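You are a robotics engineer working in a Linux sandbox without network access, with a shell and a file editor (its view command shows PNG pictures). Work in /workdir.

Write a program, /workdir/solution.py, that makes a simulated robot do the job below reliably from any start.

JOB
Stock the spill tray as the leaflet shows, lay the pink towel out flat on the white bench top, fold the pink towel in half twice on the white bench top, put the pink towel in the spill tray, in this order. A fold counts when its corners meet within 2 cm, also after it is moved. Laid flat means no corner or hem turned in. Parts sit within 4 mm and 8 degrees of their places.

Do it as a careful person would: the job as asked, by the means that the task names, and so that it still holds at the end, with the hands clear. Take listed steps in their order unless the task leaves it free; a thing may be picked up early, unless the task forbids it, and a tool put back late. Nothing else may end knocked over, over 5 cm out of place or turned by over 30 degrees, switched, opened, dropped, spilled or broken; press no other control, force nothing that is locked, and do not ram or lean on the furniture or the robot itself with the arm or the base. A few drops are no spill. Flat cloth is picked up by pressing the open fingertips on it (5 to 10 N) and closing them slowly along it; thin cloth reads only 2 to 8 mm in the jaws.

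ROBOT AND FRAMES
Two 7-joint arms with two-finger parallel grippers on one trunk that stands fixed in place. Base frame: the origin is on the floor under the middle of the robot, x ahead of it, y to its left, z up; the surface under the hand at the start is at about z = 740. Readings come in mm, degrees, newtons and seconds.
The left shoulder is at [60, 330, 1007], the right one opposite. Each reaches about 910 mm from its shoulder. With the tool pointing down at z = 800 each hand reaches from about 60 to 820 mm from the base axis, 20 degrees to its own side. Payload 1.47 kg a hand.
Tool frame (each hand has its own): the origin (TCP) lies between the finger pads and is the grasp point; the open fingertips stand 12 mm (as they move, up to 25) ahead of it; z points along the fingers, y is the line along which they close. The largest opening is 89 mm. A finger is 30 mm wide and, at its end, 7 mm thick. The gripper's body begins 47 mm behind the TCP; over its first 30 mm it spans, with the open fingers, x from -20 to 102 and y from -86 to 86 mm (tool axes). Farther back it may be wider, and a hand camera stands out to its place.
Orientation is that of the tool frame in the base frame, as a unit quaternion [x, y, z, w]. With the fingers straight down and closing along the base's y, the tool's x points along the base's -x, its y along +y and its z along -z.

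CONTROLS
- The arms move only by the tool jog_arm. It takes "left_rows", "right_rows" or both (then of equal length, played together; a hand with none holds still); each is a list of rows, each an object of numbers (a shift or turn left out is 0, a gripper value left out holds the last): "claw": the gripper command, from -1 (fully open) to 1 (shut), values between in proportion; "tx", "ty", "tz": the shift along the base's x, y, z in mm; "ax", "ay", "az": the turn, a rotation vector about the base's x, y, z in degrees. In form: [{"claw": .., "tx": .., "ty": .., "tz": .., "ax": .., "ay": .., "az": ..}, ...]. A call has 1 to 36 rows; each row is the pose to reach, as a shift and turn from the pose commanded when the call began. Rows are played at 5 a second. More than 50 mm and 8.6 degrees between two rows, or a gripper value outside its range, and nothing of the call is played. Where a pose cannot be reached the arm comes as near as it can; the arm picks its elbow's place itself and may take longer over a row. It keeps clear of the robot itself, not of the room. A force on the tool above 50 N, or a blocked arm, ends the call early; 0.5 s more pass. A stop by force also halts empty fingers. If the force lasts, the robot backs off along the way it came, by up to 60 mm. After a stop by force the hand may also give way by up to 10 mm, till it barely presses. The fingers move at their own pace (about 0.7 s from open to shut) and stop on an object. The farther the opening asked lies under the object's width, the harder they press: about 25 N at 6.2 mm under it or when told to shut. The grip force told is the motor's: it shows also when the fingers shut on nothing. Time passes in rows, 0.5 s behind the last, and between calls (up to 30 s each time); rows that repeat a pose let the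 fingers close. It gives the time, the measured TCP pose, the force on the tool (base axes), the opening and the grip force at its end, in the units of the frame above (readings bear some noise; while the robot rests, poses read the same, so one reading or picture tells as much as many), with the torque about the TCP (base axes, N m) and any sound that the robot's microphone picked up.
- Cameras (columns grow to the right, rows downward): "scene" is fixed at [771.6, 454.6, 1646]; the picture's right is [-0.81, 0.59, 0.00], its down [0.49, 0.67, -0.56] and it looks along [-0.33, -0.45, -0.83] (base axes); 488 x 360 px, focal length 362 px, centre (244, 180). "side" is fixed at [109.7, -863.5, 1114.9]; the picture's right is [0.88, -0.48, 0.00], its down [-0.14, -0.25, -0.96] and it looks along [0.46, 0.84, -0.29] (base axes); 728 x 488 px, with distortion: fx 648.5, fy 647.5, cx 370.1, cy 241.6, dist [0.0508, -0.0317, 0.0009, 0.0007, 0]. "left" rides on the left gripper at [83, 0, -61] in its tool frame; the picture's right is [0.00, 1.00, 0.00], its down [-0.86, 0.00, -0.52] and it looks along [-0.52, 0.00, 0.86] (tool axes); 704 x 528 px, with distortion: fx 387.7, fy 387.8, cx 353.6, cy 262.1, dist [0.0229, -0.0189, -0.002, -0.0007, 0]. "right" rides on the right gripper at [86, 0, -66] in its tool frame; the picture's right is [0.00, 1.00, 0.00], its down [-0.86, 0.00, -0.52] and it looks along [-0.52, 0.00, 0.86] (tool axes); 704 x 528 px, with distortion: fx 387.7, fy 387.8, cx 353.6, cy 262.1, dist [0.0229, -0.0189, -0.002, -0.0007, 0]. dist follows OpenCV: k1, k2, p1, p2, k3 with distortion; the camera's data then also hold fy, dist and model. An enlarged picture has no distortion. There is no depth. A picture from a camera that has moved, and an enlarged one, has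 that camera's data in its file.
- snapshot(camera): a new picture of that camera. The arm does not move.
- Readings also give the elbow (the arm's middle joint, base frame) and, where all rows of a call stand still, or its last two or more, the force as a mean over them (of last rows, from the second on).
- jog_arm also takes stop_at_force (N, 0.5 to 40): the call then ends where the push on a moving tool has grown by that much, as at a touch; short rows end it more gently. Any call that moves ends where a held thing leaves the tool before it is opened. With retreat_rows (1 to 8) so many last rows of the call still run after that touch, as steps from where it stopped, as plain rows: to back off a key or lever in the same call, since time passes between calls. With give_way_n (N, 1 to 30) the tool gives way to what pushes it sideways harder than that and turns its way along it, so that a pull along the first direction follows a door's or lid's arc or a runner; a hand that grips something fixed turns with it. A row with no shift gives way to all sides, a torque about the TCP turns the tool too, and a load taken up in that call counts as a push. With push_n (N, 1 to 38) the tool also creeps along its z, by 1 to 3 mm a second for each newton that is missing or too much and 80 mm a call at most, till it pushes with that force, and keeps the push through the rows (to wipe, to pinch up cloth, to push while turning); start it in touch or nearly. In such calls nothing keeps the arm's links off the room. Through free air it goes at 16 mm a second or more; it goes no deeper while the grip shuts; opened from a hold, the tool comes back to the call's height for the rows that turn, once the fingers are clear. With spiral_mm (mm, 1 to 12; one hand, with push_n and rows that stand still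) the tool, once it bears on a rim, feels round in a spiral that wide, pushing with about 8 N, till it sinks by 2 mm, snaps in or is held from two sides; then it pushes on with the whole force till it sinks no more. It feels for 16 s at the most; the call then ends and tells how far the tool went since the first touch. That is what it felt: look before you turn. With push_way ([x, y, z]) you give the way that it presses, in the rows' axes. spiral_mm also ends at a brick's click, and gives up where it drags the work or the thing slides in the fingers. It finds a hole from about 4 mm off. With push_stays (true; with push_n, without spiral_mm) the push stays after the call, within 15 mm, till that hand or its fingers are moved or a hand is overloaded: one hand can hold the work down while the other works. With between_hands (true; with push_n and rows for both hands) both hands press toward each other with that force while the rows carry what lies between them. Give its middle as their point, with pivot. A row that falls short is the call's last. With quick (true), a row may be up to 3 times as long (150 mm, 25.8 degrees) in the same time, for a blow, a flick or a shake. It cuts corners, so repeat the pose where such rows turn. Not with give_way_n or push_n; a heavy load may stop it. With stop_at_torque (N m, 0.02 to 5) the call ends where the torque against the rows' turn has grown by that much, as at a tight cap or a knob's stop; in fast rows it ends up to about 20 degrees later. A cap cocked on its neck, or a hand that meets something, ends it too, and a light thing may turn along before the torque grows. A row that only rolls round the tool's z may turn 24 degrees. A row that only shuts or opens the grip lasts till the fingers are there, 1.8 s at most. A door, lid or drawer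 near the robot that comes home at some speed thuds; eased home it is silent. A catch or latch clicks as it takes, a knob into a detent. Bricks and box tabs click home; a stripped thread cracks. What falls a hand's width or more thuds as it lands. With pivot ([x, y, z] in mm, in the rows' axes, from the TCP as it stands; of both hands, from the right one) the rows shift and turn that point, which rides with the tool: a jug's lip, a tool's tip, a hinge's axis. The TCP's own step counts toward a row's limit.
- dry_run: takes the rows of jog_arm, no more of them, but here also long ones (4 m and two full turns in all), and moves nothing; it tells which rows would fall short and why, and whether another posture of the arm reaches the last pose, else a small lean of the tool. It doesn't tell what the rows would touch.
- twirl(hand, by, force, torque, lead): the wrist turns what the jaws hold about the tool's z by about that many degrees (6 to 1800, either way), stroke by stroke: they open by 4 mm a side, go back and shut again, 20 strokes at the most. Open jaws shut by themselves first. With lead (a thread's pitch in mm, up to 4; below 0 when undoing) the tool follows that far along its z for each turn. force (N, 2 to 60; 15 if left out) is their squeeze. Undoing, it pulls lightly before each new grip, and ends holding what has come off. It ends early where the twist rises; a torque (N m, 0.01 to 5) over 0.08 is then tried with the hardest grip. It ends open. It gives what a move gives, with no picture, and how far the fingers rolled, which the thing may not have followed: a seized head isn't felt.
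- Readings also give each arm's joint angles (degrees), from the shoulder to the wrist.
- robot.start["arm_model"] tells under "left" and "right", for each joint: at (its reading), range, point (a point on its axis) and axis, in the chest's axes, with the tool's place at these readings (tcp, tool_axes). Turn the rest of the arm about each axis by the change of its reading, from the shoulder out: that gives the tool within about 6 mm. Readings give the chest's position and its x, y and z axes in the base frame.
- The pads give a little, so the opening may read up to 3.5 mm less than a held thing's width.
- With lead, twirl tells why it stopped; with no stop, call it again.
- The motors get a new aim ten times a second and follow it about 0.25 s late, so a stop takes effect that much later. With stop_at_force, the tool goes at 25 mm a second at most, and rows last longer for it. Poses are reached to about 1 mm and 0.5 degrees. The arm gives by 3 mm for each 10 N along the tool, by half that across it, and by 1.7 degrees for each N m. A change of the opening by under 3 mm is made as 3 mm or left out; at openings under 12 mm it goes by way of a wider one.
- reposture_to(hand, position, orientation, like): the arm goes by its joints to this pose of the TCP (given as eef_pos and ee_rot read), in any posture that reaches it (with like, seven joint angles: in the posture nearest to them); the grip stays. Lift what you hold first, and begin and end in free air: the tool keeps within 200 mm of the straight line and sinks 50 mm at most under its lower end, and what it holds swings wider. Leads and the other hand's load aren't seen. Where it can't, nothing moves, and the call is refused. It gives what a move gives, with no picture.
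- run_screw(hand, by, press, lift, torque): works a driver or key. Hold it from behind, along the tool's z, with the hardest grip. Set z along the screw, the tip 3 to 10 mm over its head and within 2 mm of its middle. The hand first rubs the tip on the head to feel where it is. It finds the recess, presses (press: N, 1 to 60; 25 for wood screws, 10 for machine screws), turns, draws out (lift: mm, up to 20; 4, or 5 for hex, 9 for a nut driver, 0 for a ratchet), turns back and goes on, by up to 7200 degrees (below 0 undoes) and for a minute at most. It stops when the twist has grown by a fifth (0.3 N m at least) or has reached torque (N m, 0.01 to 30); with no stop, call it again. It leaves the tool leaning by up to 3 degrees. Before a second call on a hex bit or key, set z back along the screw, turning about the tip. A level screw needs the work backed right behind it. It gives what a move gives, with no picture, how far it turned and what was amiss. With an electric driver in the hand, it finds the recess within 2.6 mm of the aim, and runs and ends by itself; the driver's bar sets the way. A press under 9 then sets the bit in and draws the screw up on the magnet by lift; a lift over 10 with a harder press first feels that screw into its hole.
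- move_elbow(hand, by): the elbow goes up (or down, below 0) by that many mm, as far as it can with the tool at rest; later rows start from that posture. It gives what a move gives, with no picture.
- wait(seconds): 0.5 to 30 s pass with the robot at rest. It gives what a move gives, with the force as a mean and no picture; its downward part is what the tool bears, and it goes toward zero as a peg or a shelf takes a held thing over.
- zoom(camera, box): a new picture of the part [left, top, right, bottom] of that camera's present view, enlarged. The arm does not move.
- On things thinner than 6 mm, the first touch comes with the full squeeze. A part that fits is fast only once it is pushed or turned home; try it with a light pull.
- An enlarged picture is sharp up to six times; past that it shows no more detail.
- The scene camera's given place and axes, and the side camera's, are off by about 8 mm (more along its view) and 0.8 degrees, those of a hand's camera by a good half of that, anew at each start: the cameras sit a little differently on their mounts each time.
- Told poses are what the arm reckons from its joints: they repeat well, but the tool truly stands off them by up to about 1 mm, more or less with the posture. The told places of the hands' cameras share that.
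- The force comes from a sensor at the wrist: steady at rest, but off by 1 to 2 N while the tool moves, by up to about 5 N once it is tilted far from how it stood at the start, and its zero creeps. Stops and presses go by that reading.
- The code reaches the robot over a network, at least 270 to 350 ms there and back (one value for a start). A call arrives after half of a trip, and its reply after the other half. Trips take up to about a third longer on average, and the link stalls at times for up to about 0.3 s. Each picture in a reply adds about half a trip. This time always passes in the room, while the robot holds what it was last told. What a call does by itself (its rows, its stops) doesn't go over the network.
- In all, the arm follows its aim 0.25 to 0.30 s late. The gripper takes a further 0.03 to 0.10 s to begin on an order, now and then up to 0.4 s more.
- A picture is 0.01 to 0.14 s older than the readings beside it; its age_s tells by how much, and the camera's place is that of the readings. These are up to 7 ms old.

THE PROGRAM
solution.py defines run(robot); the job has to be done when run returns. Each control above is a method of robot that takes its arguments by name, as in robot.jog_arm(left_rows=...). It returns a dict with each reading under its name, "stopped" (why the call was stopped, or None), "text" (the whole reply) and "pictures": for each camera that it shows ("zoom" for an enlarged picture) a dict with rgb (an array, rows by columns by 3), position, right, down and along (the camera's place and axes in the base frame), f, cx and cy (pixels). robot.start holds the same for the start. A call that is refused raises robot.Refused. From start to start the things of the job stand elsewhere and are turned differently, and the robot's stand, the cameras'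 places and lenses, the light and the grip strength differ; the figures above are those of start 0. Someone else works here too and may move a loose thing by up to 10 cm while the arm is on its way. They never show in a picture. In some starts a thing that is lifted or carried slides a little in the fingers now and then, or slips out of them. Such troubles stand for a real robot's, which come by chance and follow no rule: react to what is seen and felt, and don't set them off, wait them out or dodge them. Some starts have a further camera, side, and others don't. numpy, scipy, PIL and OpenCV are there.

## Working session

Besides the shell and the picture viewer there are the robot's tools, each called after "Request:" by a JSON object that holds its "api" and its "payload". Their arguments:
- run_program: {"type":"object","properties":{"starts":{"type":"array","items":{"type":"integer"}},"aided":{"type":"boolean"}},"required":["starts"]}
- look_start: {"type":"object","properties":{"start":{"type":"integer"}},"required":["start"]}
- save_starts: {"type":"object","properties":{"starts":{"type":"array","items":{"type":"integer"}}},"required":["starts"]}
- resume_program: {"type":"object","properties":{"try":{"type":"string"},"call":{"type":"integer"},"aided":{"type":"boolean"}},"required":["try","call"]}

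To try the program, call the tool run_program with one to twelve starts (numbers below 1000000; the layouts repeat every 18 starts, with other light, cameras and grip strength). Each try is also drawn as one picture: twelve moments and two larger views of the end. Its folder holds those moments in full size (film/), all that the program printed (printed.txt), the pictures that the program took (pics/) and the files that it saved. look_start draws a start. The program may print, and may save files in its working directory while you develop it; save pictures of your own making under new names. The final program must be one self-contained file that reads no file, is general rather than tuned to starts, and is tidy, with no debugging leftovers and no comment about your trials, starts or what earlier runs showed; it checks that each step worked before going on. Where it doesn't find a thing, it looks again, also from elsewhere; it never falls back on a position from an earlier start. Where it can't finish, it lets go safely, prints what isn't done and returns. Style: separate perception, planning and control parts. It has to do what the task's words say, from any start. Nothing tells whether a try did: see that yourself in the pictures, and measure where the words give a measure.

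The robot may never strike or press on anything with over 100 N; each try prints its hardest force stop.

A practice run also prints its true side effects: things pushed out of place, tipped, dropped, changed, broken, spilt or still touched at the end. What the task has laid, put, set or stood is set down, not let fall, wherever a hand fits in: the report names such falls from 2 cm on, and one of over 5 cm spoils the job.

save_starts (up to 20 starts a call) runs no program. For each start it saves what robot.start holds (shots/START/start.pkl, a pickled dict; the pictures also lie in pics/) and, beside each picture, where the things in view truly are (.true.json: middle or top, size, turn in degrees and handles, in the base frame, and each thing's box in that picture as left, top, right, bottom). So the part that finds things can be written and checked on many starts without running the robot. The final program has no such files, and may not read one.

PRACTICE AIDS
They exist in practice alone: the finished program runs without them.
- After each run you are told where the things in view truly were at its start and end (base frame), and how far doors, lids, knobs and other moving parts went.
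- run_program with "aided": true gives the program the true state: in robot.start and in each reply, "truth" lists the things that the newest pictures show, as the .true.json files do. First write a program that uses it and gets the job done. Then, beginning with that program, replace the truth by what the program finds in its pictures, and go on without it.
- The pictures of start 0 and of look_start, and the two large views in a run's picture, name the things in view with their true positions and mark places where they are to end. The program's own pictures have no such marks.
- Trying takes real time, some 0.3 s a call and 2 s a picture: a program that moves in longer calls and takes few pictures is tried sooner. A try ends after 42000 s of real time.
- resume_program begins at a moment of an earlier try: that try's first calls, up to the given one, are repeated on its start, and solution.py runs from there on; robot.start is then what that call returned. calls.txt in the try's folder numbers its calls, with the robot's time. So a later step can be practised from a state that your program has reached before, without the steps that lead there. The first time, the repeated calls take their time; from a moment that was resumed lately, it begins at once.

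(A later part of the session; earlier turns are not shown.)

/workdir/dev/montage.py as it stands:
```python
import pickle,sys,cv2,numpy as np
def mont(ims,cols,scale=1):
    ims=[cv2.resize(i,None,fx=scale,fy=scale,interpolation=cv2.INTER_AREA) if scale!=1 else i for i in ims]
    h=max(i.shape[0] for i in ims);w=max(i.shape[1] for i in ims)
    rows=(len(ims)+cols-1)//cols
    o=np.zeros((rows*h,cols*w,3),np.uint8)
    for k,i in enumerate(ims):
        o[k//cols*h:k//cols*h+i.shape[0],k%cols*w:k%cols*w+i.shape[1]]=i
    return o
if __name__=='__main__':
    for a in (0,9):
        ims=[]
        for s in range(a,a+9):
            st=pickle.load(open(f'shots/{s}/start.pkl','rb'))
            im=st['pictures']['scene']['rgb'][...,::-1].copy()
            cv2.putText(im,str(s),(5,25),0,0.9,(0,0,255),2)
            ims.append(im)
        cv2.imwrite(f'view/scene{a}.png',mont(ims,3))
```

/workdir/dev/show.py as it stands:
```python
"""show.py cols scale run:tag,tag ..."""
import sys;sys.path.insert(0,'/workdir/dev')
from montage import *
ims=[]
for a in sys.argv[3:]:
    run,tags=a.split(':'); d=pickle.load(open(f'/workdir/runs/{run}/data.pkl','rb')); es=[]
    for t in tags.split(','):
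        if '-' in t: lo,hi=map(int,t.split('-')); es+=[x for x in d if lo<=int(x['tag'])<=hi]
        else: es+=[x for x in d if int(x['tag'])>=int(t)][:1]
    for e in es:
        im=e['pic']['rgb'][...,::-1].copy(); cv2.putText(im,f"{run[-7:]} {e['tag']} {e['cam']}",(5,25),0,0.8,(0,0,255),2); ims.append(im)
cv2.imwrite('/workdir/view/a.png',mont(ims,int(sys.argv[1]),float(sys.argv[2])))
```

Request:
{"api": "run_program", "payload": {"starts": [1,2,3,4,5,6,7,8,9,10,11,12], "aided": true}}

```text
start 1: the program ran to its end; ended at 398 s after 208 calls; force stops 0; side effects: none; picture: runs/026_start1/film.png
truly, at the start (base frame, mm): spill tray middle [484.0, -271.0, 756.0], turned 16.0 degrees; disinfectant bottle middle [358.0, 153.0, 796.0], turned -14.0 degrees; absorbent shaker middle [449.0, 480.0, 785.0], turned -115.0 degrees; glove pack middle [440.0, 267.0, 782.0], turned 145.0 degrees; waste bag roll middle [531.0, 184.0, 787.0], turned 37.0 degrees; wipe pack middle [663.0, 102.0, 777.0], turned -154.0 degrees; pink towel middle [420.0, -36.0, 759.0], its own corners [[440.0, -5.0, 743.0], [484.0, -128.0, 743.0], [335.0, -146.0, 743.0], [368.0, 123.0, 743.0]], 35% lying open; white bench top top [628.0, -80.0, 740.0], turned -90.0 degrees; spill tray top [494.0, -304.0, 744.0], turned 16.0 degrees
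truly, at the end (base frame, mm): spill tray middle [484.0, -271.0, 756.0], turned 16.0 degrees; disinfectant bottle middle [365.0, -202.0, 800.0], turned -73.0 degrees; absorbent shaker middle [418.0, -187.0, 789.0], turned -130.0 degrees; glove pack middle [465.0, -173.0, 786.0], turned 16.0 degrees; waste bag roll middle [505.0, -162.0, 791.0], turned -18.0 degrees; wipe pack middle [550.0, -149.0, 781.0], turned -164.0 degrees; pink towel middle [420.0, -36.0, 759.0], its own corners [[440.0, -5.0, 743.0], [484.0, -128.0, 743.0], [335.0, -146.0, 743.0], [368.0, 123.0, 743.0]], 35% lying open; white bench top top [628.0, -80.0, 740.0], turned -90.0 degrees; spill tray top [494.0, -304.0, 744.0], turned 16.0 degrees

start 2: the program ran to its end; ended at 153 s after 79 calls; force stops 0; side effects: spill bleach is still touched; picture: runs/026_start2/film.png
truly, at the start (base frame, mm): spill tray middle [429.0, -270.0, 756.0], turned 54.0 degrees; disinfectant bottle middle [503.0, 354.0, 796.0], turned -141.0 degrees; absorbent shaker middle [464.0, 249.0, 785.0], turned 12.0 degrees; glove pack middle [371.0, 421.0, 782.0], turned -113.0 degrees; waste bag roll middle [417.0, 346.0, 787.0], turned -64.0 degrees; wipe pack middle [677.0, 159.0, 777.0], turned -98.0 degrees; pink towel middle [420.0, 26.0, 761.0], its own corners [[448.0, 39.0, 743.0], [465.0, -98.0, 743.0], [296.0, -46.0, 743.0], [453.0, 50.0, 806.0]], 30% lying open; white bench top top [578.0, -80.0, 740.0], turned -90.0 degrees; spill tray top [457.0, -290.0, 744.0], turned 54.0 degrees; leaflet middle [740.0, -155.0, 873.0], turned -89.0 degrees
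truly, at the end (base frame, mm): spill tray middle [429.0, -270.0, 756.0], turned 54.0 degrees; disinfectant bottle middle [289.0, -434.0, 760.0], turned 144.0 degrees; absorbent shaker middle [464.0, 249.0, 785.0], turned 12.0 degrees; glove pack middle [371.0, 421.0, 782.0], turned -113.0 degrees; waste bag roll middle [417.0, 346.0, 787.0], turned -64.0 degrees; wipe pack middle [677.0, 159.0, 777.0], turned -98.0 degrees; pink towel middle [420.0, 26.0, 761.0], its own corners [[448.0, 39.0, 743.0], [465.0, -98.0, 743.0], [296.0, -46.0, 743.0], [453.0, 50.0, 806.0]], 30% lying open; white bench top top [578.0, -80.0, 740.0], turned -90.0 degrees; spill tray top [457.0, -290.0, 744.0], turned 54.0 degrees

start 3: the program ran to its end; ended at 348 s after 178 calls; force stops 0; side effects: none; picture: runs/026_start3/film.png
truly, at the start (base frame, mm): spill tray middle [477.0, -353.0, 756.0], turned -91.0 degrees; disinfectant bottle middle [304.0, 134.0, 796.0], turned -58.0 degrees; absorbent shaker middle [432.0, 260.0, 785.0], turned -72.0 degrees; glove pack middle [598.0, 238.0, 782.0], turned -166.0 degrees; waste bag roll middle [513.0, 22.0, 787.0], turned 0.0 degrees; wipe pack middle [591.0, -93.0, 777.0], turned -55.0 degrees; pink towel middle [350.0, -32.0, 760.0], its own corners [[371.0, -8.0, 743.0], [414.0, -140.0, 743.0], [258.0, -130.0, 746.0], [331.0, 135.0, 761.0]], 34% lying open; white bench top top [578.0, -130.0, 740.0], turned -90.0 degrees; spill tray top [442.0, -353.0, 744.0], turned -91.0 degrees; leaflet middle [770.0, -295.0, 873.0], turned -96.0 degrees
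truly, at the end (base frame, mm): spill tray middle [477.0, -353.0, 756.0], turned -91.0 degrees; disinfectant bottle middle [576.0, -257.0, 800.0], turned 76.0 degrees; absorbent shaker middle [576.0, -313.0, 789.0], turned 137.0 degrees; glove pack middle [575.0, -364.0, 786.0], turned 89.0 degrees; waste bag roll middle [574.0, -405.0, 791.0], turned -136.0 degrees; wipe pack middle [573.0, -451.0, 781.0], turned 179.0 degrees; pink towel middle [350.0, -32.0, 759.0], its own corners [[371.0, -8.0, 743.0], [414.0, -140.0, 743.0], [258.0, -130.0, 746.0], [329.0, 139.0, 743.0]], 35% lying open; white bench top top [578.0, -130.0, 740.0], turned -90.0 degrees; spill tray top [442.0, -353.0, 744.0], turned -91.0 degrees

start 4: the program ran to its end; ended at 393 s after 205 calls; force stops 0; side effects: none; picture: runs/026_start4/film.png
truly, at the start (base frame, mm): spill tray middle [388.0, -199.0, 756.0], turned -179.0 degrees; disinfectant bottle middle [307.0, 213.0, 796.0], turned -99.0 degrees; absorbent shaker middle [555.0, 251.0, 785.0], turned 101.0 degrees; glove pack middle [404.0, 327.0, 782.0], turned 59.0 degrees; waste bag roll middle [578.0, 158.0, 787.0], turned -79.0 degrees; wipe pack middle [603.0, 422.0, 777.0], turned 69.0 degrees; pink towel middle [388.0, 94.0, 758.0], its own corners [[414.0, 114.0, 743.0], [454.0, -22.0, 743.0], [296.0, -16.0, 743.0], [369.0, 263.0, 743.0]], 38% lying open; white bench top top [578.0, -30.0, 740.0], turned -90.0 degrees; spill tray top [388.0, -164.0, 744.0], turned -179.0 degrees; leaflet middle [737.0, -85.0, 873.0], turned -92.0 degrees
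truly, at the end (base frame, mm): spill tray middle [388.0, -199.0, 756.0], turned -179.0 degrees; disinfectant bottle middle [485.0, -296.0, 800.0], turned 127.0 degrees; absorbent shaker middle [430.0, -297.0, 789.0], turned 57.0 degrees; glove pack middle [382.0, -298.0, 786.0], turned 1.0 degrees; waste bag roll middle [339.0, -299.0, 791.0], turned -123.0 degrees; wipe pack middle [294.0, -300.0, 781.0], turned 1.0 degrees; pink towel middle [388.0, 94.0, 758.0], its own corners [[414.0, 114.0, 743.0], [454.0, -22.0, 743.0], [296.0, -16.0, 743.0], [369.0, 263.0, 743.0]], 38% lying open; white bench top top [578.0, -30.0, 740.0], turned -90.0 degrees; spill tray top [388.0, -164.0, 744.0], turned -179.0 degrees

start 5: the program ran to its end; ended at 384 s after 181 calls; force stops 0; side effects: none; picture: runs/026_start5/film.png
truly, at the start (base frame, mm): spill tray middle [544.0, -403.0, 756.0], turned 38.0 degrees; disinfectant bottle middle [695.0, 284.0, 796.0], turned -37.0 degrees; absorbent shaker middle [441.0, 190.0, 785.0], turned 105.0 degrees; glove pack middle [758.0, 162.0, 782.0], turned -99.0 degrees; waste bag roll middle [746.0, -96.0, 787.0], turned 18.0 degrees; wipe pack middle [499.0, -160.0, 777.0], turned 79.0 degrees; pink towel middle [468.0, 37.0, 761.0], its own corners [[481.0, 65.0, 743.0], [559.0, -49.0, 743.0], [397.0, -85.0, 743.0], [471.0, 85.0, 805.0]], 29% lying open; white bench top top [678.0, -130.0, 740.0], turned -90.0 degrees; spill tray top [565.0, -430.0, 744.0], turned 38.0 degrees
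truly, at the end (base frame, mm): spill tray middle [540.0, -406.0, 756.0], turned 38.0 degrees; disinfectant bottle middle [404.0, -388.0, 800.0], turned -27.0 degrees; absorbent shaker middle [447.0, -355.0, 789.0], turned 83.0 degrees; glove pack middle [486.0, -325.0, 786.0], turned -141.0 degrees; waste bag roll middle [520.0, -297.0, 791.0], turned 27.0 degrees; wipe pack middle [665.0, -181.0, 777.0], turned 38.0 degrees; pink towel middle [468.0, 37.0, 761.0], its own corners [[481.0, 65.0, 743.0], [559.0, -49.0, 743.0], [397.0, -85.0, 743.0], [471.0, 85.0, 805.0]], 29% lying open; white bench top top [678.0, -130.0, 740.0], turned -90.0 degrees; spill tray top [562.0, -433.0, 744.0], turned 38.0 degrees

start 6: the program ran to its end; ended at 319 s after 165 calls; force stops 0; side effects: none; picture: runs/026_start6/film.png
truly, at the start (base frame, mm): spill tray middle [459.0, -249.0, 756.0], turned 113.0 degrees; disinfectant bottle middle [452.0, 320.0, 796.0], turned -176.0 degrees; absorbent shaker middle [687.0, 292.0, 785.0], turned 66.0 degrees; glove pack middle [488.0, 69.0, 782.0], turned 42.0 degrees; waste bag roll middle [359.0, 245.0, 787.0], turned -103.0 degrees; wipe pack middle [509.0, -20.0, 777.0], turned -80.0 degrees; pink towel middle [352.0, 43.0, 759.0], its own corners [[378.0, 67.0, 743.0], [414.0, -67.0, 743.0], [264.0, -63.0, 743.0], [337.0, 101.0, 777.0]], 33% lying open; white bench top top [578.0, -80.0, 740.0], turned -90.0 degrees; spill tray top [491.0, -235.0, 744.0], turned 113.0 degrees; leaflet middle [750.0, -210.0, 873.0], turned -91.0 degrees
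truly, at the end (base frame, mm): spill tray middle [459.0, -249.0, 756.0], turned 113.0 degrees; disinfectant bottle middle [407.0, -377.0, 800.0], turned -123.0 degrees; absorbent shaker middle [386.0, -326.0, 789.0], turned 119.0 degrees; glove pack middle [366.0, -279.0, 786.0], turned 113.0 degrees; waste bag roll middle [349.0, -242.0, 791.0], turned -65.0 degrees; wipe pack middle [331.0, -199.0, 781.0], turned -67.0 degrees; pink towel middle [352.0, 43.0, 759.0], its own corners [[378.0, 67.0, 743.0], [414.0, -67.0, 743.0], [264.0, -63.0, 743.0], [337.0, 101.0, 777.0]], 33% lying open; white bench top top [578.0, -80.0, 740.0], turned -90.0 degrees; spill tray top [491.0, -235.0, 744.0], turned 113.0 degrees

start 7: the program ran to its end; ended at 431 s after 209 calls; force stops 0; side effects: none; picture: runs/026_start7/film.png
truly, at the start (base frame, mm): spill tray middle [535.0, -371.0, 756.0], turned 117.0 degrees; disinfectant bottle middle [429.0, 226.0, 796.0], turned 31.0 degrees; absorbent shaker middle [671.0, 198.0, 785.0], turned -61.0 degrees; glove pack middle [837.0, 176.0, 782.0], turned -168.0 degrees; waste bag roll middle [572.0, -154.0, 787.0], turned -56.0 degrees; wipe pack middle [577.0, 311.0, 777.0], turned -154.0 degrees; pink towel middle [522.0, 19.0, 760.0], its own corners [[540.0, 43.0, 743.0], [610.0, -70.0, 743.0], [456.0, -109.0, 743.0], [522.0, 76.0, 806.0]], 33% lying open; white bench top top [678.0, -130.0, 740.0], turned -90.0 degrees; spill tray top [565.0, -355.0, 744.0], turned 117.0 degrees
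truly, at the end (base frame, mm): spill tray middle [535.0, -371.0, 756.0], turned 117.0 degrees; disinfectant bottle middle [491.0, -502.0, 800.0], turned 88.0 degrees; absorbent shaker middle [466.0, -453.0, 789.0], turned -6.0 degrees; glove pack middle [837.0, 176.0, 782.0], turned -168.0 degrees; waste bag roll middle [572.0, -154.0, 787.0], turned -56.0 degrees; wipe pack middle [577.0, 311.0, 777.0], turned -154.0 degrees; pink towel middle [522.0, 19.0, 760.0], its own corners [[540.0, 43.0, 743.0], [610.0, -70.0, 743.0], [456.0, -109.0, 743.0], [522.0, 76.0, 806.0]], 33% lying open; white bench top top [678.0, -130.0, 740.0], turned -90.0 degrees; spill tray top [565.0, -355.0, 744.0], turned 117.0 degrees; leaflet middle [865.0, -363.0, 873.0], turned -91.0 degrees

start 8: the program ran to its end; ended at 591 s after 295 calls; force stops 0; side effects: spill wipes is still touched; picture: runs/026_start8/film.png
truly, at the start (base frame, mm): spill tray middle [554.0, -505.0, 756.0], turned -27.0 degrees; disinfectant bottle middle [822.0, 118.0, 796.0], turned 69.0 degrees; absorbent shaker middle [655.0, 259.0, 785.0], turned 141.0 degrees; glove pack middle [398.0, 232.0, 782.0], turned 106.0 degrees; waste bag roll middle [607.0, 342.0, 787.0], turned 57.0 degrees; wipe pack middle [687.0, 168.0, 777.0], turned 147.0 degrees; pink towel middle [465.0, -22.0, 759.0], its own corners [[483.0, -9.0, 743.0], [546.0, -127.0, 743.0], [380.0, -135.0, 743.0], [472.0, 124.0, 743.0]], 36% lying open; white bench top top [678.0, -130.0, 740.0], turned -90.0 degrees; spill tray top [538.0, -536.0, 744.0], turned -27.0 degrees
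truly, at the end (base frame, mm): spill tray middle [554.0, -505.0, 756.0], turned -27.0 degrees; disinfectant bottle middle [513.0, -374.0, 800.0], turned -17.0 degrees; absorbent shaker middle [564.0, -399.0, 789.0], turned 11.0 degrees; glove pack middle [607.0, -422.0, 786.0], turned -27.0 degrees; waste bag roll middle [645.0, -441.0, 791.0], turned -51.0 degrees; wipe pack middle [629.0, -239.0, 758.0], turned 73.0 degrees; pink towel middle [465.0, -22.0, 759.0], its own corners [[483.0, -9.0, 743.0], [546.0, -127.0, 743.0], [380.0, -135.0, 743.0], [472.0, 124.0, 743.0]], 36% lying open; white bench top top [678.0, -130.0, 740.0], turned -90.0 degrees; spill tray top [538.0, -536.0, 744.0], turned -27.0 degrees; leaflet middle [870.0, -170.0, 873.0], turned -92.0 degrees

start 9: the program ran to its end; ended at 199 s after 117 calls; force stops 0; side effects: none; picture: runs/026_start9/film.png
truly, at the start (base frame, mm): spill tray middle [578.0, -310.0, 756.0], turned 1.0 degrees; disinfectant bottle middle [434.0, 280.0, 796.0], turned -34.0 degrees; absorbent shaker middle [378.0, 50.0, 785.0], turned -171.0 degrees; glove pack middle [555.0, 99.0, 782.0], turned -133.0 degrees; waste bag roll middle [645.0, -96.0, 787.0], turned 115.0 degrees; wipe pack middle [609.0, 207.0, 777.0], turned -59.0 degrees; pink towel middle [479.0, -63.0, 760.0], its own corners [[503.0, -28.0, 743.0], [553.0, -155.0, 743.0], [384.0, -170.0, 743.0], [480.0, -6.0, 794.0]], 30% lying open; white bench top top [678.0, -180.0, 740.0], turned -90.0 degrees; spill tray top [578.0, -345.0, 744.0], turned 1.0 degrees
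truly, at the end (base frame, mm): spill tray middle [578.0, -310.0, 756.0], turned 1.0 degrees; disinfectant bottle middle [485.0, 100.0, 760.0], turned 73.0 degrees; absorbent shaker middle [378.0, 50.0, 785.0], turned -171.0 degrees; glove pack middle [573.0, 84.0, 782.0], turned -132.0 degrees; waste bag roll middle [645.0, -96.0, 787.0], turned 115.0 degrees; wipe pack middle [609.0, 207.0, 777.0], turned -59.0 degrees; pink towel middle [479.0, -63.0, 760.0], its own corners [[503.0, -28.0, 743.0], [553.0, -155.0, 743.0], [384.0, -170.0, 743.0], [480.0, -6.0, 794.0]], 30% lying open; white bench top top [678.0, -180.0, 740.0], turned -90.0 degrees; spill tray top [578.0, -345.0, 744.0], turned 1.0 degrees

start 10: the program ran to its end; ended at 26 s after 12 calls; force stops 0; side effects: none; picture: runs/026_start10/film.png
truly, at the start (base frame, mm): spill tray middle [552.0, -402.0, 756.0], turned 26.0 degrees; disinfectant bottle middle [763.0, 202.0, 796.0], turned -31.0 degrees; absorbent shaker middle [660.0, 171.0, 785.0], turned 12.0 degrees; glove pack middle [433.0, 369.0, 782.0], turned -27.0 degrees; waste bag roll middle [824.0, 286.0, 787.0], turned -118.0 degrees; wipe pack middle [688.0, 39.0, 777.0], turned -21.0 degrees; pink towel middle [449.0, -66.0, 760.0], its own corners [[476.0, -41.0, 743.0], [507.0, -177.0, 743.0], [361.0, -170.0, 743.0], [433.0, -14.0, 794.0]], 32% lying open; white bench top top [678.0, -130.0, 740.0], turned -90.0 degrees; spill tray top [566.0, -433.0, 744.0], turned 26.0 degrees
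truly, at the end (base frame, mm): spill tray middle [552.0, -402.0, 756.0], turned 26.0 degrees; disinfectant bottle middle [763.0, 202.0, 796.0], turned -31.0 degrees; absorbent shaker middle [660.0, 171.0, 785.0], turned 12.0 degrees; glove pack middle [433.0, 369.0, 782.0], turned -27.0 degrees; waste bag roll middle [824.0, 286.0, 787.0], turned -118.0 degrees; wipe pack middle [688.0, 39.0, 777.0], turned -21.0 degrees; pink towel middle [449.0, -66.0, 760.0], its own corners [[476.0, -41.0, 743.0], [507.0, -177.0, 743.0], [361.0, -170.0, 743.0], [433.0, -14.0, 794.0]], 32% lying open; white bench top top [678.0, -130.0, 740.0], turned -90.0 degrees; spill tray top [566.0, -433.0, 744.0], turned 26.0 degrees

start 11: the program ran to its end; ended at 456 s after 219 calls; force stops 0; side effects: none; picture: runs/026_start11/film.png
truly, at the start (base frame, mm): spill tray middle [464.0, -403.0, 756.0], turned -169.0 degrees; disinfectant bottle middle [457.0, 301.0, 796.0], turned 32.0 degrees; absorbent shaker middle [670.0, 161.0, 785.0], turned 103.0 degrees; glove pack middle [444.0, 178.0, 782.0], turned 90.0 degrees; waste bag roll middle [262.0, 197.0, 787.0], turned 137.0 degrees; wipe pack middle [628.0, -170.0, 777.0], turned 75.0 degrees; pink towel middle [339.0, 33.0, 761.0], its own corners [[351.0, 64.0, 743.0], [411.0, -63.0, 743.0], [251.0, -76.0, 743.0], [391.0, 77.0, 787.0]], 28% lying open; white bench top top [578.0, -80.0, 740.0], turned -90.0 degrees; spill tray top [457.0, -369.0, 744.0], turned -169.0 degrees; leaflet middle [767.0, -200.0, 873.0], turned -89.0 degrees
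truly, at the end (base frame, mm): spill tray middle [464.0, -403.0, 756.0], turned -169.0 degrees; disinfectant bottle middle [476.0, -157.0, 760.0], turned 99.0 degrees; absorbent shaker middle [670.0, 161.0, 785.0], turned 103.0 degrees; glove pack middle [444.0, 178.0, 782.0], turned 90.0 degrees; waste bag roll middle [262.0, 197.0, 787.0], turned 137.0 degrees; wipe pack middle [628.0, -170.0, 777.0], turned 75.0 degrees; pink towel middle [339.0, 33.0, 761.0], its own corners [[351.0, 64.0, 743.0], [411.0, -63.0, 743.0], [251.0, -76.0, 743.0], [391.0, 77.0, 787.0]], 28% lying open; white bench top top [578.0, -80.0, 740.0], turned -90.0 degrees; spill tray top [457.0, -369.0, 744.0], turned -169.0 degrees; leaflet middle [767.0, -200.0, 873.0], turned -89.0 degrees

start 12: the program ran to its end; ended at 511 s after 264 calls; force stops 0; side effects: none; picture: runs/026_start12/film.png
truly, at the start (base frame, mm): spill tray middle [457.0, -449.0, 756.0], turned -4.0 degrees; disinfectant bottle middle [473.0, 359.0, 796.0], turned -40.0 degrees; absorbent shaker middle [567.0, 18.0, 785.0], turned -109.0 degrees; glove pack middle [610.0, 305.0, 782.0], turned 158.0 degrees; waste bag roll middle [338.0, 252.0, 787.0], turned -167.0 degrees; wipe pack middle [596.0, 129.0, 777.0], turned 128.0 degrees; pink towel middle [391.0, 61.0, 760.0], its own corners [[408.0, 85.0, 743.0], [495.0, -24.0, 743.0], [322.0, -46.0, 743.0], [365.0, 104.0, 793.0]], 33% lying open; white bench top top [578.0, -80.0, 740.0], turned -90.0 degrees; spill tray top [455.0, -484.0, 744.0], turned -4.0 degrees; leaflet middle [754.0, -289.0, 873.0], turned -99.0 degrees
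truly, at the end (base frame, mm): spill tray middle [456.0, -448.0, 756.0], turned -4.0 degrees; disinfectant bottle middle [366.0, -344.0, 800.0], turned -74.0 degrees; absorbent shaker middle [423.0, -348.0, 789.0], turned -158.0 degrees; glove pack middle [470.0, -350.0, 786.0], turned 176.0 degrees; waste bag roll middle [515.0, -353.0, 791.0], turned 120.0 degrees; wipe pack middle [558.0, -356.0, 781.0], turned -4.0 degrees; pink towel middle [391.0, 61.0, 760.0], its own corners [[408.0, 85.0, 743.0], [495.0, -24.0, 743.0], [322.0, -46.0, 743.0], [365.0, 104.0, 793.0]], 33% lying open; white bench top top [578.0, -80.0, 740.0], turned -90.0 degrees; spill tray top [453.0, -482.0, 744.0], turned -4.0 degrees
```

```bash
cd /workdir && cat > dev/lg.sh <<'EOF'
#!/bin/bash
# lg.sh run [from-line-pattern count]
grep -v -E "the force on the tool changed|^    |^  File|Traceback" /workdir/runs/$1/log.txt | sed 's/array//g; s/  */ /g' | cut -c1-${W:-170}
EOF
chmod +x dev/lg.sh; for s in 2 9; do echo == $s; W=230 dev/lg.sh 026_start$s | tail -n +7 | head -24; done; echo == 10; tail -8 runs/026_start10/log.txt; echo == 11;  dev/lg.sh 026_start11 | tail -n +7 | head -24
```

```text
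== 2
 [31 t54] measure ('left', 'disinfec', '[-1.7 -1. 0. ] 0.0 up | z740 tilt0')
 [33 t56] measure ('left', 'disinfec', '[-2.1 -1.3 0. ] 0.0 up | z740 tilt0')
 [38 t67] take ('left', True, 'lean', 0, False)
 [42 t77] relay [-1.7 0.1 0.1] 0.0 up | z740 tilt0
 [47 t88] measure ('right', 'disinfec', '[-0.5 -0.2 0. ] 0.0 up | z740 tilt0')
 [49 t90] measure ('right', 'disinfec', '[-0.5 -0.2 0. ] 0.0 up | z740 tilt0')
 [54 t101] take ('right', True, 'lean', 0, True)
 [56 t106] refine_tray (np.int64(114), '[ 0.3 -0.3] -0.0 z740 tilt0')
 [58 t108] as_held (([-58. , 0. , -17.8]), 'true', (([ 0.5, -0.1, -1.1]), 0))
 [62 t119] relay [ 1.3 13.4 36.1] 0.0 up | z733 tilt90
 [64 t122] measure ('right', 'disinfec', None)
 [64 t122] take ('right', False, 'lean', 0, True)
 [70 t132] search [-3.2 1.1 0. ] 0.0 LYING -120 | z733 tilt90
 [73 t142] measure ('right', 'disinfec', '[ 2.3 -0.7 0. ] 0.0 LYING -126 | z733 tilt90')
 [75 t144] measure ('right', 'disinfec', '[ 2.2 -0.7 0. ] 0.0 LYING -126 | z733 tilt90')
 [78 t152] take ('right', True, 'lean', 52, False)
Refused: row 5 steps farther than a row can; nothing moved
REAL 141 {'jog_arm': 88, 'reposture_to': 22, 'snapshot': 22} 23 pics
== 9
 [31 t60] measure ('left', 'disinfec', '[ 0.8 -0.8 0. ] 0.0 up | z740 tilt0')
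 [33 t62] measure ('left', 'disinfec', '[ 1.1 -0.4 0. ] 0.0 up | z740 tilt0')
 [38 t72] take ('left', True, 'lean', 0, False)
 [42 t80] relay [ 1.5 -0.3 0. ] 0.0 up | z740 tilt0
 [47 t90] measure ('right', 'disinfec', '[0.7 0.5 0. ] 0.0 up | z740 tilt0')
 [49 t92] measure ('right', 'disinfec', '[0.7 0.5 0. ] 0.0 up | z740 tilt0')
 [52 t99] take ('right', True, 'lean', 0, True)
 [53] stopped: stopped in row 9 (right hand): the held thing left the tool; the commanded pose is now the
 [58 t107] measure ('right', 'disinfec', '[-0.6 -4.9 0. ] 0.0 LYING -12 | z737 tilt90')
 [60 t112] measure ('right', 'disinfec', None)
 [60 t112] take ('right', False, 'lean', 0, False)
 [67 t126] search [ -3.3 -14.4 0. ] 0.0 LYING 0 | z737 tilt90
 [72 t133] search [ -3.4 -14.6 0. ] 0.0 LYING 0 | z737 tilt90
 [77 t141] search [ -3.7 -14.3 0. ] 0.0 LYING 0 | z737 tilt90
 [82 t149] search [ -3.7 -14.8 0. ] 0.0 LYING 0 | z737 tilt90
 [87 t156] search [ -3.8 -14.3 0. ] 0.0 LYING 0 | z737 tilt90
 [92 t162] search [ -3.5 -14.3 0. ] 0.0 LYING 0 | z737 tilt90
 [97 t169] search [ 92.3 -14.3 0. ] 0.0 LYING 180 | z737 tilt90
 [102 t177] search [ 92.5 -14.6 0. ] 0.0 LYING 180 | z737 tilt90
 [107 t184] search [ 92.3 -14.5 0. ] 0.0 LYING 180 | z737 tilt90
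 [112 t190] search [ -3.6 -14.4 0. ] 0.0 LYING 0 | z737 tilt90
 [117 t197] search [ -3.5 -14.3 0. ] 0.0 LYING 0 | z737 tilt90
<run_path>.Trouble: the disinfectant bottle is not in its pocket
REAL 186 {'jog_arm': 105, 'reposture_to': 20, 'snapshot': 51} 51 pics
== 10
  File "solution.py", line 1308, in survey
    views = self.calibrate_right()
  File "solution.py", line 1273, in calibrate_right
    tray = self.find_tray()
  File "solution.py", line 1268, in find_tray
    raise Trouble("the tray was not found")
<run_path>.Trouble: the tray was not found
REAL 26 {'jog_arm': 8, 'reposture_to': 8, 'snapshot': 8} 5 pics
== 11
 [30 t58] measure ('left', 'disinfec', '[-0. -0.1 0. ] 0.0 up | z740 tilt0')
 [32 t60] measure ('left', 'disinfec', '[-1.2 0.1 0. ] 0.0 up | z740 tilt0')
 [37 t71] take ('left', True, 'lean', 0, False)
 [41 t80] relay [ 0.9 -0.5 0.1] 0.0 up | z740 tilt0
 [46 t91] measure ('right', 'disinfec', '[ 1. -0.2 0. ] 0.0 up | z740 tilt0')
 [48 t94] measure ('right', 'disinfec', '[ 0.9 -0.2 0. ] 0.0 up | z740 tilt0')
 [53 t105] take ('right', True, 'lean', 0, True)
 [55 t112] refine_tray (np.int64(102), '[-0.3 0.4] 0.3 z740 tilt0')
 [57 t114] as_held (([ 52. , 0. , -23.2]), 'true', (([-0.6, -0.3, 0.1]), 0))
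 [61 t126] relay [-18.5 9.9 36.1] 0.0 up | z734 tilt90
 [63 t129] measure ('right', 'disinfec', '[ 0.3 -1.3 0. ] 0.0 LYING 72 | z734 tilt90')
 [63 t129] take ('right', False, 'lean', 0, True)
 [68 t141] measure ('left', 'disinfec', '[-4.1 0.6 0. ] 0.0 LYING 66 | z734 tilt90')
 [70 t143] measure ('left', 'disinfec', '[ 0.9 -0.5 0. ] 0.0 LYING 72 | z734 tilt90')
 [75 t153] take ('left', True, 'lean', 52, False)
 [79 t164] relay [-0.7 -0.5 0.1] 0.0 up | z740 tilt0
 [84 t173] measure ('right', 'disinfec', '[ 0. -0.6 0. ] 0.0 up | z740 tilt0')
 [86 t175] measure ('right', 'disinfec', '[-0.7 -1.1 0. ] 0.0 up | z740 tilt0')
 [91 t185] take ('right', True, 'lean', 0, True)
 [93 t189] refine_tray (np.int64(113), '[-0.4 0.4] 0.3 z740 tilt0')
 [95 t191] as_held (([-55. , 0. , -20.5]), 'true', (([ 0.1, -0.3, 0.6]), 0))
 [99 t204] relay [-7.2 2.2 36. ] 0.0 up | z740 tilt90
 [100] FELL SHORT {'right': (([ 376., -189., 879.]), ([ 488., -160., 925.]), -150, [126.3, -32.6, -72.4, 174.4, 62.8, -64.0, -37.3])} ["row 1 (row 1: the arm would meet t
 [101] FELL SHORT {'right': (([ 358., -198., 887.]), ([ 376., -189., 1100.]), -169, [135.4, -62.3, -78.2, 174.4, 63.6, -90.8, -52.0])} ["row 1 (row 1: the arm would meet 
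```

```bash
cd /workdir && W=260 dev/lg.sh 026_start11 | tail -n +31 | head -14; for s in 5 8 7 12; do echo == $s; W=200 dev/lg.sh 026_start$s | tail -n +7 | grep -v -E "measure.*up \||take.*True, 'lean|relay.*tilt0|refine|as_held \(\(\[0., 0., 0|insert \(True" | head -22; done; python3 dev/show.py 5 0.5 026_start2:58 026_start11:57,95 026_start9:58,60 026_start10:1-12
```

```text
 [104 t216] measure ('right', 'disinfec', None)
 [104 t216] take ('right', False, 'lean', 0, True)
 [110 t226] search [-1.6 1.5 0. ] 0.0 LYING -167 | z740 tilt90
 [114 t237] measure ('left', 'disinfec', '[-0.3 1.1 0. ] 0.0 LYING -167 | z740 tilt90')
 [116 t239] measure ('left', 'disinfec', '[-0.7 0.9 0. ] 0.0 LYING -167 | z740 tilt90')
 [119 t247] take ('left', True, 'lean', 52, False)
 [123 t259] relay [-0.3 0.1 0.1] 0.0 up | z740 tilt0
 [128 t269] measure ('right', 'disinfec', '[-0.8 -0.6 0. ] 0.0 up | z740 tilt0')
 [130 t271] measure ('right', 'disinfec', '[-0.7 -0.7 0. ] 0.0 up | z740 tilt0')
 [135 t282] take ('right', True, 'lean', 0, True)
 [137 t286] refine_tray (np.int64(107), '[-0.4 0.2] 0.3 z740 tilt0')
 [139 t288] as_held (([ 53.5, 0. , -21.8]), 'true', (([ 0.4, -1.1, 0.6]), 0))
 [143 t300] relay [ 2.6 3.7 36.1] 0.0 up | z736 tilt90
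 [145 t303] measure ('right', 'disinfec', '[ 0.4 -1. 0. ] 0.0 LYING 72 | z736 tilt90')
== 5
 [62 t127] measure ('right', 'disinfec', None)
STOCKED disinfectant bottle [-0.1 -0.6 0. ] 0.0 up | z744 tilt0 127.7 62
 [82 t166] measure ('right', 'absorben', None)
STOCKED absorbent shaker [0.1 0.5 0. ] 0.0 up | z744 tilt0 166.9 82
 [87 t177] take ('left', False, 'lean', 10, False)
 [116 t234] as_held (([0., 0., 2.]), 'true', (([ 2. , -0.4, -0.1]), 0))
 [119 t258] feel_for_hole None
 [123 t264] measure ('right', 'glove pa', None)
STOCKED glove pack [3.7 5.4 0.5] -1.1 up | z744 tilt0 264.3 123
 [153] stopped: stopped in row 5 (right hand): it sank and bears again, or is held from two sides; the com
 [153 t334] feel_for_hole None
 [157 t339] measure ('right', 'waste ba', None)
STOCKED waste bag roll [2.3 2.3 0.5] 0.0 up | z744 tilt0 339.5 157
<run_path>.Trouble: the tray was not found
REAL 390 {'jog_arm': 290, 'reposture_to': 30, 'snapshot': 57} 47 pics
== 8
 [62 t124] measure ('right', 'disinfec', None)
STOCKED disinfectant bottle [0.8 0.3 0. ] 0.0 up | z744 tilt0 124.1 62
 [91] stopped: stopped in row 6 (right hand): the held thing left the tool; the commanded pose is now the
 [96 t190] measure ('right', 'absorben', '[0.3 0.8 0.3] 0.0 LYING 108 | z732 tilt90')
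 [101 t201] measure ('left', 'absorben', '[ 1.4 -1.1 0.3] 0.0 LYING 108 | z732 tilt90')
 [103 t203] measure ('left', 'absorben', '[0.4 1.6 0.3] 0.0 LYING 108 | z732 tilt90')
 [118 t239] take ('right', False, 'lean', 0, True)
 [150 t300] measure ('right', 'absorben', None)
STOCKED absorbent shaker [-1.3 0.2 0. ] 0.0 up | z744 tilt0 300.3 150
 [170 t340] measure ('right', 'glove pa', None)
STOCKED glove pack [-0.3 0.9 0.5] 0.1 up | z744 tilt0 340.2 170
 [197] stopped: stopped in row 24 (right hand): the held thing left the tool; the commanded pose is now th
 [213 t423] as_held (([0., 0., 2.]), 'true', (([-0.4, 0.9, 1.2]), 0))
 [218 t435] measure ('right', 'waste ba', None)
STOCKED waste bag roll [-0.3 0.3 0.5] 0.0 up | z744 tilt0 435.1 218
 [247] stopped: stopped in row 13 (right hand): the held thing left the tool; the commanded pose is now th
 [252 t501] measure ('right', 'wipe pac', '[-1.1 -0.4 0. ] -7.0 LYING -72 | z740 tilt90')
 [254 t505] measure ('right', 'wipe pac', '[-0.3 0.4 0. ] -7.0 LYING -72 | z740 tilt90')
 [256 t507] measure ('right', 'wipe pac', '[-0.1 0.2 0. ] -7.0 LYING -72 | z740 tilt90')
 [266 t532] relay [0.8 0.3 0.2] 0.0 LYING 159 | z740 tilt90
 [271 t545] measure ('left', 'wipe pac', '[-0.4 1.5 0. ] 3.0 LYING 162 | z740 tilt90')
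 [273 t547] measure ('left', 'wipe pac', '[-0.9 1.6 0. ] 3.0 LYING -18 | z740 tilt90')
== 7
 [53 t104] measure ('right', 'disinfec', None)
STOCKED disinfectant bottle [-0. 0.8 0. ] 0.0 up | z744 tilt0 104.0 53
 [84 t170] as_held (([0., 0., 6.]), 'true', (([-0.2, 0.5, 5.3]), 1))
 [89 t180] measure ('right', 'absorben', None)
 [96 t193] search [-5.7 7.8 0. ] 0.0 up | z744 tilt0
 [99 t201] measure ('right', 'absorben', None)
 [99 t201] take ('right', False, 'lean', 0, True)
 [106 t213] search [-5.8 7.5 0. ] 0.0 up | z744 tilt0
 [109 t222] measure ('right', 'absorben', None)
 [109 t222] take ('right', False, 'lean', 0, True)
 [116 t234] search [-5.8 7.6 0. ] 0.0 up | z744 tilt0
 [119 t242] measure ('right', 'absorben', None)
 [119 t242] take ('right', False, 'lean', 0, True)
 [126 t254] search [-5.9 7.6 0. ] 0.0 up | z744 tilt0
 [129 t262] measure ('right', 'absorben', None)
 [129 t262] take ('right', False, 'lean', 0, True)
 [136 t274] search [-5.8 7.8 0. ] 0.0 up | z744 tilt0
 [139 t283] measure ('right', 'absorben', None)
 [139 t283] take ('right', False, 'lean', 0, True)
 [146 t295] search [-6.1 7.4 0. ] 0.0 up | z744 tilt0
 [149 t303] measure ('right', 'absorben', None)
 [149 t303] take ('right', False, 'lean', 0, True)
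== 12
 [65 t137] measure ('right', 'disinfec', None)
STOCKED disinfectant bottle [1.9 0. 0. ] 0.0 up | z744 tilt0 137.2 65
 [78 t160] as_held (([0., 0., 2.]), 'true', (([-0.4, -0.2, 1.2]), 0))
 [85 t173] measure ('right', 'absorben', None)
STOCKED absorbent shaker [-0.3 1. 0. ] 0.0 up | z744 tilt0 173.1 85
 [114] stopped: stopped in row 15 (right hand): the held thing left the tool; the commanded pose is now th
 [132 t256] as_held (([ 0., -0., 6.]), 'true', (([-1.7, 0.1, 6.1]), 0))
 [139 t268] measure ('right', 'glove pa', None)
STOCKED glove pack [2. 0.5 0.5] -0.2 up | z744 tilt0 268.8 139
 [159 t309] measure ('right', 'waste ba', None)
STOCKED waste bag roll [2.1 0.4 0.5] 0.0 up | z744 tilt0 309.1 159
 [188] stopped: stopped in row 19 (right hand): the held thing left the tool; the commanded pose is now th
 [211 t418] feel_for_hole None
 [212 t418] as_held (([-17.9, 0. , -2.8]), 'true', (([-0.5, 0.5, -3.6]), 14))
 [213 t420] insert (False, ([-9.9, 7.1, 70.6]))
 [256 t494] measure ('right', 'wipe pac', None)
STOCKED wipe pack [ 1.4 -0.2 0.5] 0.3 up | z744 tilt0 494.8 256
STATE [[456.3, -448.3, -3.7], [756.0, -290.0, -100.0], 220.0, [[0.01, 0.08, -0.32, 0.28, 1.73, -0.76], [0.04, 0.0, 0.05, 2.12, -4.43, -4.48]]]
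END 264
REAL 508 {'jog_arm': 389, 'reposture_to': 40, 'snapshot': 66} 62 pics
```

View /workdir/view/a.png

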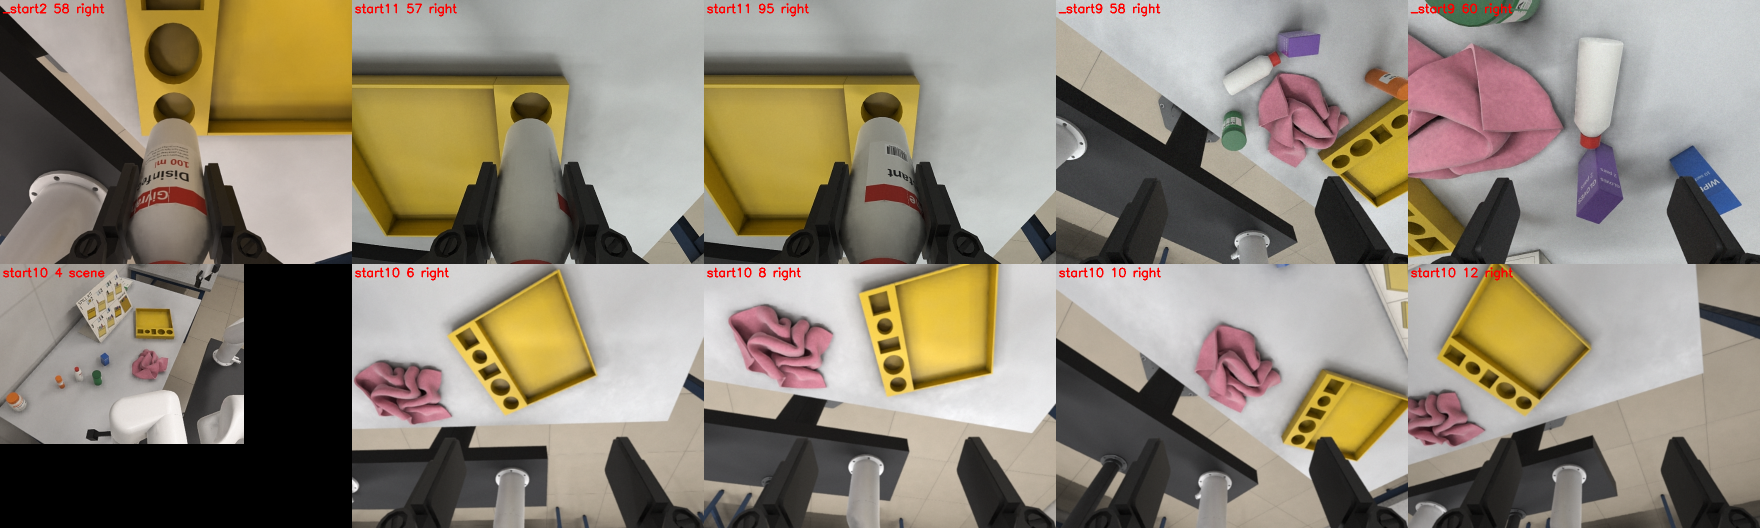

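```bash
cd /workdir && dev/lg.sh 026_start5 | sed -n '/\[11[0-9] /p;/\[12[0-3] /p;/\[14[6-9] /p;/\[15[0-7] /p;/\[17[0-9] /p'; echo; dev/lg.sh 026_start8 | tail -8;  echo; dev/lg.sh 026_start12 | sed -n '/\[\(18[89]\|19[0-9]\|2[0-2][0-9]\)[] ]/p'; grep -h refine runs/026_start*/log.txt | sed 's/.*int64(\([0-9]*\)), .\(.*\) z7.*/\1 \2/' | tr '\n' ';'; python3 dev/show.py 5 0.5 026_start7:89,99 026_start5:114,116,118,172 026_start12:206,208,210 026_start8:273
```

```text
 [112 t229] take ('right', True, 'lean', 0, True)
 [114 t232] refine_tray (np.int64(115), '[-0.4 -0.5] -0.1 z740 tilt0')
 [116 t234] as_held (([0., 0., 2.]), 'true', (([ 2. , -0.4, -0.1]), 0))
 [118 t238] as_held (([0., 0., 0.]), 'true', (([1.3, 0.2, 0.4]), 0))
 [119 t258] feel_for_hole None
 [119 t258] insert (True, ([-6.5, -5.6, 0.2]))
 [123 t264] measure ('right', 'glove pa', None)
 [146 t312] refine_tray (np.int64(46), '[3.6 3.4] 0.4 z740 tilt0')
 [148 t314] as_held (([0., 0., 0.]), 'true', (([-0.2, -0.2, -1. ]), 0))
 [152 t322] as_held (([0., 0., 0.]), 'true', (([-0.5, -0.6, -0.2]), 1))
 [153 t334] feel_for_hole None
 [153 t334] insert (True, ([-2.6, -1.1, -1.2]))
 [157 t339] measure ('right', 'waste ba', None)
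 [172 t367] relay [0.9 0.6 0.5] 0.5 up | z740 tilt0

 [279 t562] measure ('right', 'wipe pac', None)
 [279 t562] take ('right', False, 'lean', 0, False)
 [285 t570] search [1.4 0.6 0. ] 3.0 LYING 162 | z740 tilt90
 [289 t580] measure ('left', 'wipe pac', '[-0.6 1.7 0. ] 3.0 LYING 162 | z740 tilt90')
 [291 t583] measure ('left', 'wipe pac', '[-0.7 1.7 0. ] 3.0 LYING 162 | z740 tilt90')
 [294 t590] take ('left', True, 'lean', 52, False)
Refused: row 4 steps farther than a row can; nothing moved
REAL 549 {'jog_arm': 389, 'reposture_to': 68, 'snapshot': 76} 67 pics

 [188] stopped: stopped in row 19 (right hand): the held thing left the tool; the commanded pose is now th
 [193 t370] measure ('right', 'wipe pac', '[ 1. -0.2 0.5] -0.4 up | z740 tilt0')
 [195 t375] measure ('right', 'wipe pac', '[0.4 1. 0.5] -0.2 up | z740 tilt0')
 [197 t377] measure ('right', 'wipe pac', '[0.4 1.2 0.5] -0.2 up | z740 tilt0')
 [202 t386] take ('right', True, 'lean', 0, True)
 [204 t390] refine_tray (np.int64(53), '[ 0.7 -0.4] -0.2 z740 tilt0')
 [206 t392] as_held (([0., 0., 0.]), 'true', (([-1.1, 0.1, 0.4]), 0))
 [210 t399] as_held (([0., 0., 0.]), 'true', (([-1.5, 0. , -1.1]), 1))
 [211 t418] feel_for_hole None
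 [212 t418] as_held (([-17.9, 0. , -2.8]), 'true', (([-0.5, 0.5, -3.6]), 14))
 [213 t420] insert (False, ([-9.9, 7.1, 70.6]))
 [217 t430] relay [ 9.6 -0.6 0.6] 0.3 up | z740 tilt0
 [219 t432] measure ('right', 'wipe pac', '[0. 0. 0.5] 0.3 up | z740 tilt0')
 [221 t434] measure ('right', 'wipe pac', '[-0.1 0.1 0.5] 0.4 up | z740 tilt0')
 [226 t444] take ('right', True, 'lean', 0, True)
 [228 t446] refine_tray (np.int64(40), '[0.1 0.1] 0.3 z740 tilt0')
120 [0.4 0.1] -0.2;114 [0.  0.1] -0.2;109 [ 0.  -0.1] -0.2;98 [-0.3 -0.1] -0.2;56 [-0.6 -0.1] -0.2;102 [-0.3  0.4] 0.3;113 [-0.4  0.4] 0.3;107 [-0.4  0.2] 0.3;114 [-0.2  0.3] 0.3;115 [-0.4  0.3] 0.3;127 [ 1.5 -0.1] -0.1;124 [ 1.4 -0.2] -0.2;147 [ 1.3 -0.2] -0.2;95 [ 0.9 -0. ] -0.2;53 [ 0.7 -0.4] -0.2;40 [0.1 0.1] 0.3;51 [ 0.3 -0.3] 0.3;114 [ 0.3 -0.3] -0.0;115 [-0.9 -1.8] 0.3;119 [-0.9 -1.8] 0.2;111 [-0.6 -1.1] -0.0;109 [-1.  -1.4] 0.2;61 [-2.2 -0.8] 0.2;115 [-0.4  0. ] 0.2;77 [-0.8  0.2] 0.3;80 [-0.6 -0.1] 0.2;97 [-0.5 -0. ] 0.2;76 [-0.5 -0.4] 0.2;114 [0.2 0.1] 0.1;114 [0.1 0.1] -0.0;115 [-0.4 -0.5] -0.1;46 [3.6 3.4] 0.4;  [168 t358] refine_tray (0, '[3.6 2.4] 0.4 z740 tilt0');114 [0.3 0.3] 0.2;114 [0.7 0.4] 0.1;114 [ 0.5 -0.3] -0.0;99 [0.4 0.1] 0.2;56 [ 1.1 -0.3] 0.2;114 [-0.2  0.1] 0.2;117 [0.1 0.4] 0.2;111 [0.8 0.1] 0.1;109 [ 0.7 -0.2] 0.1;116 [ 0.6 -0.1] 0.1;91 [ 0.6 -0.4] 0.0;
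```

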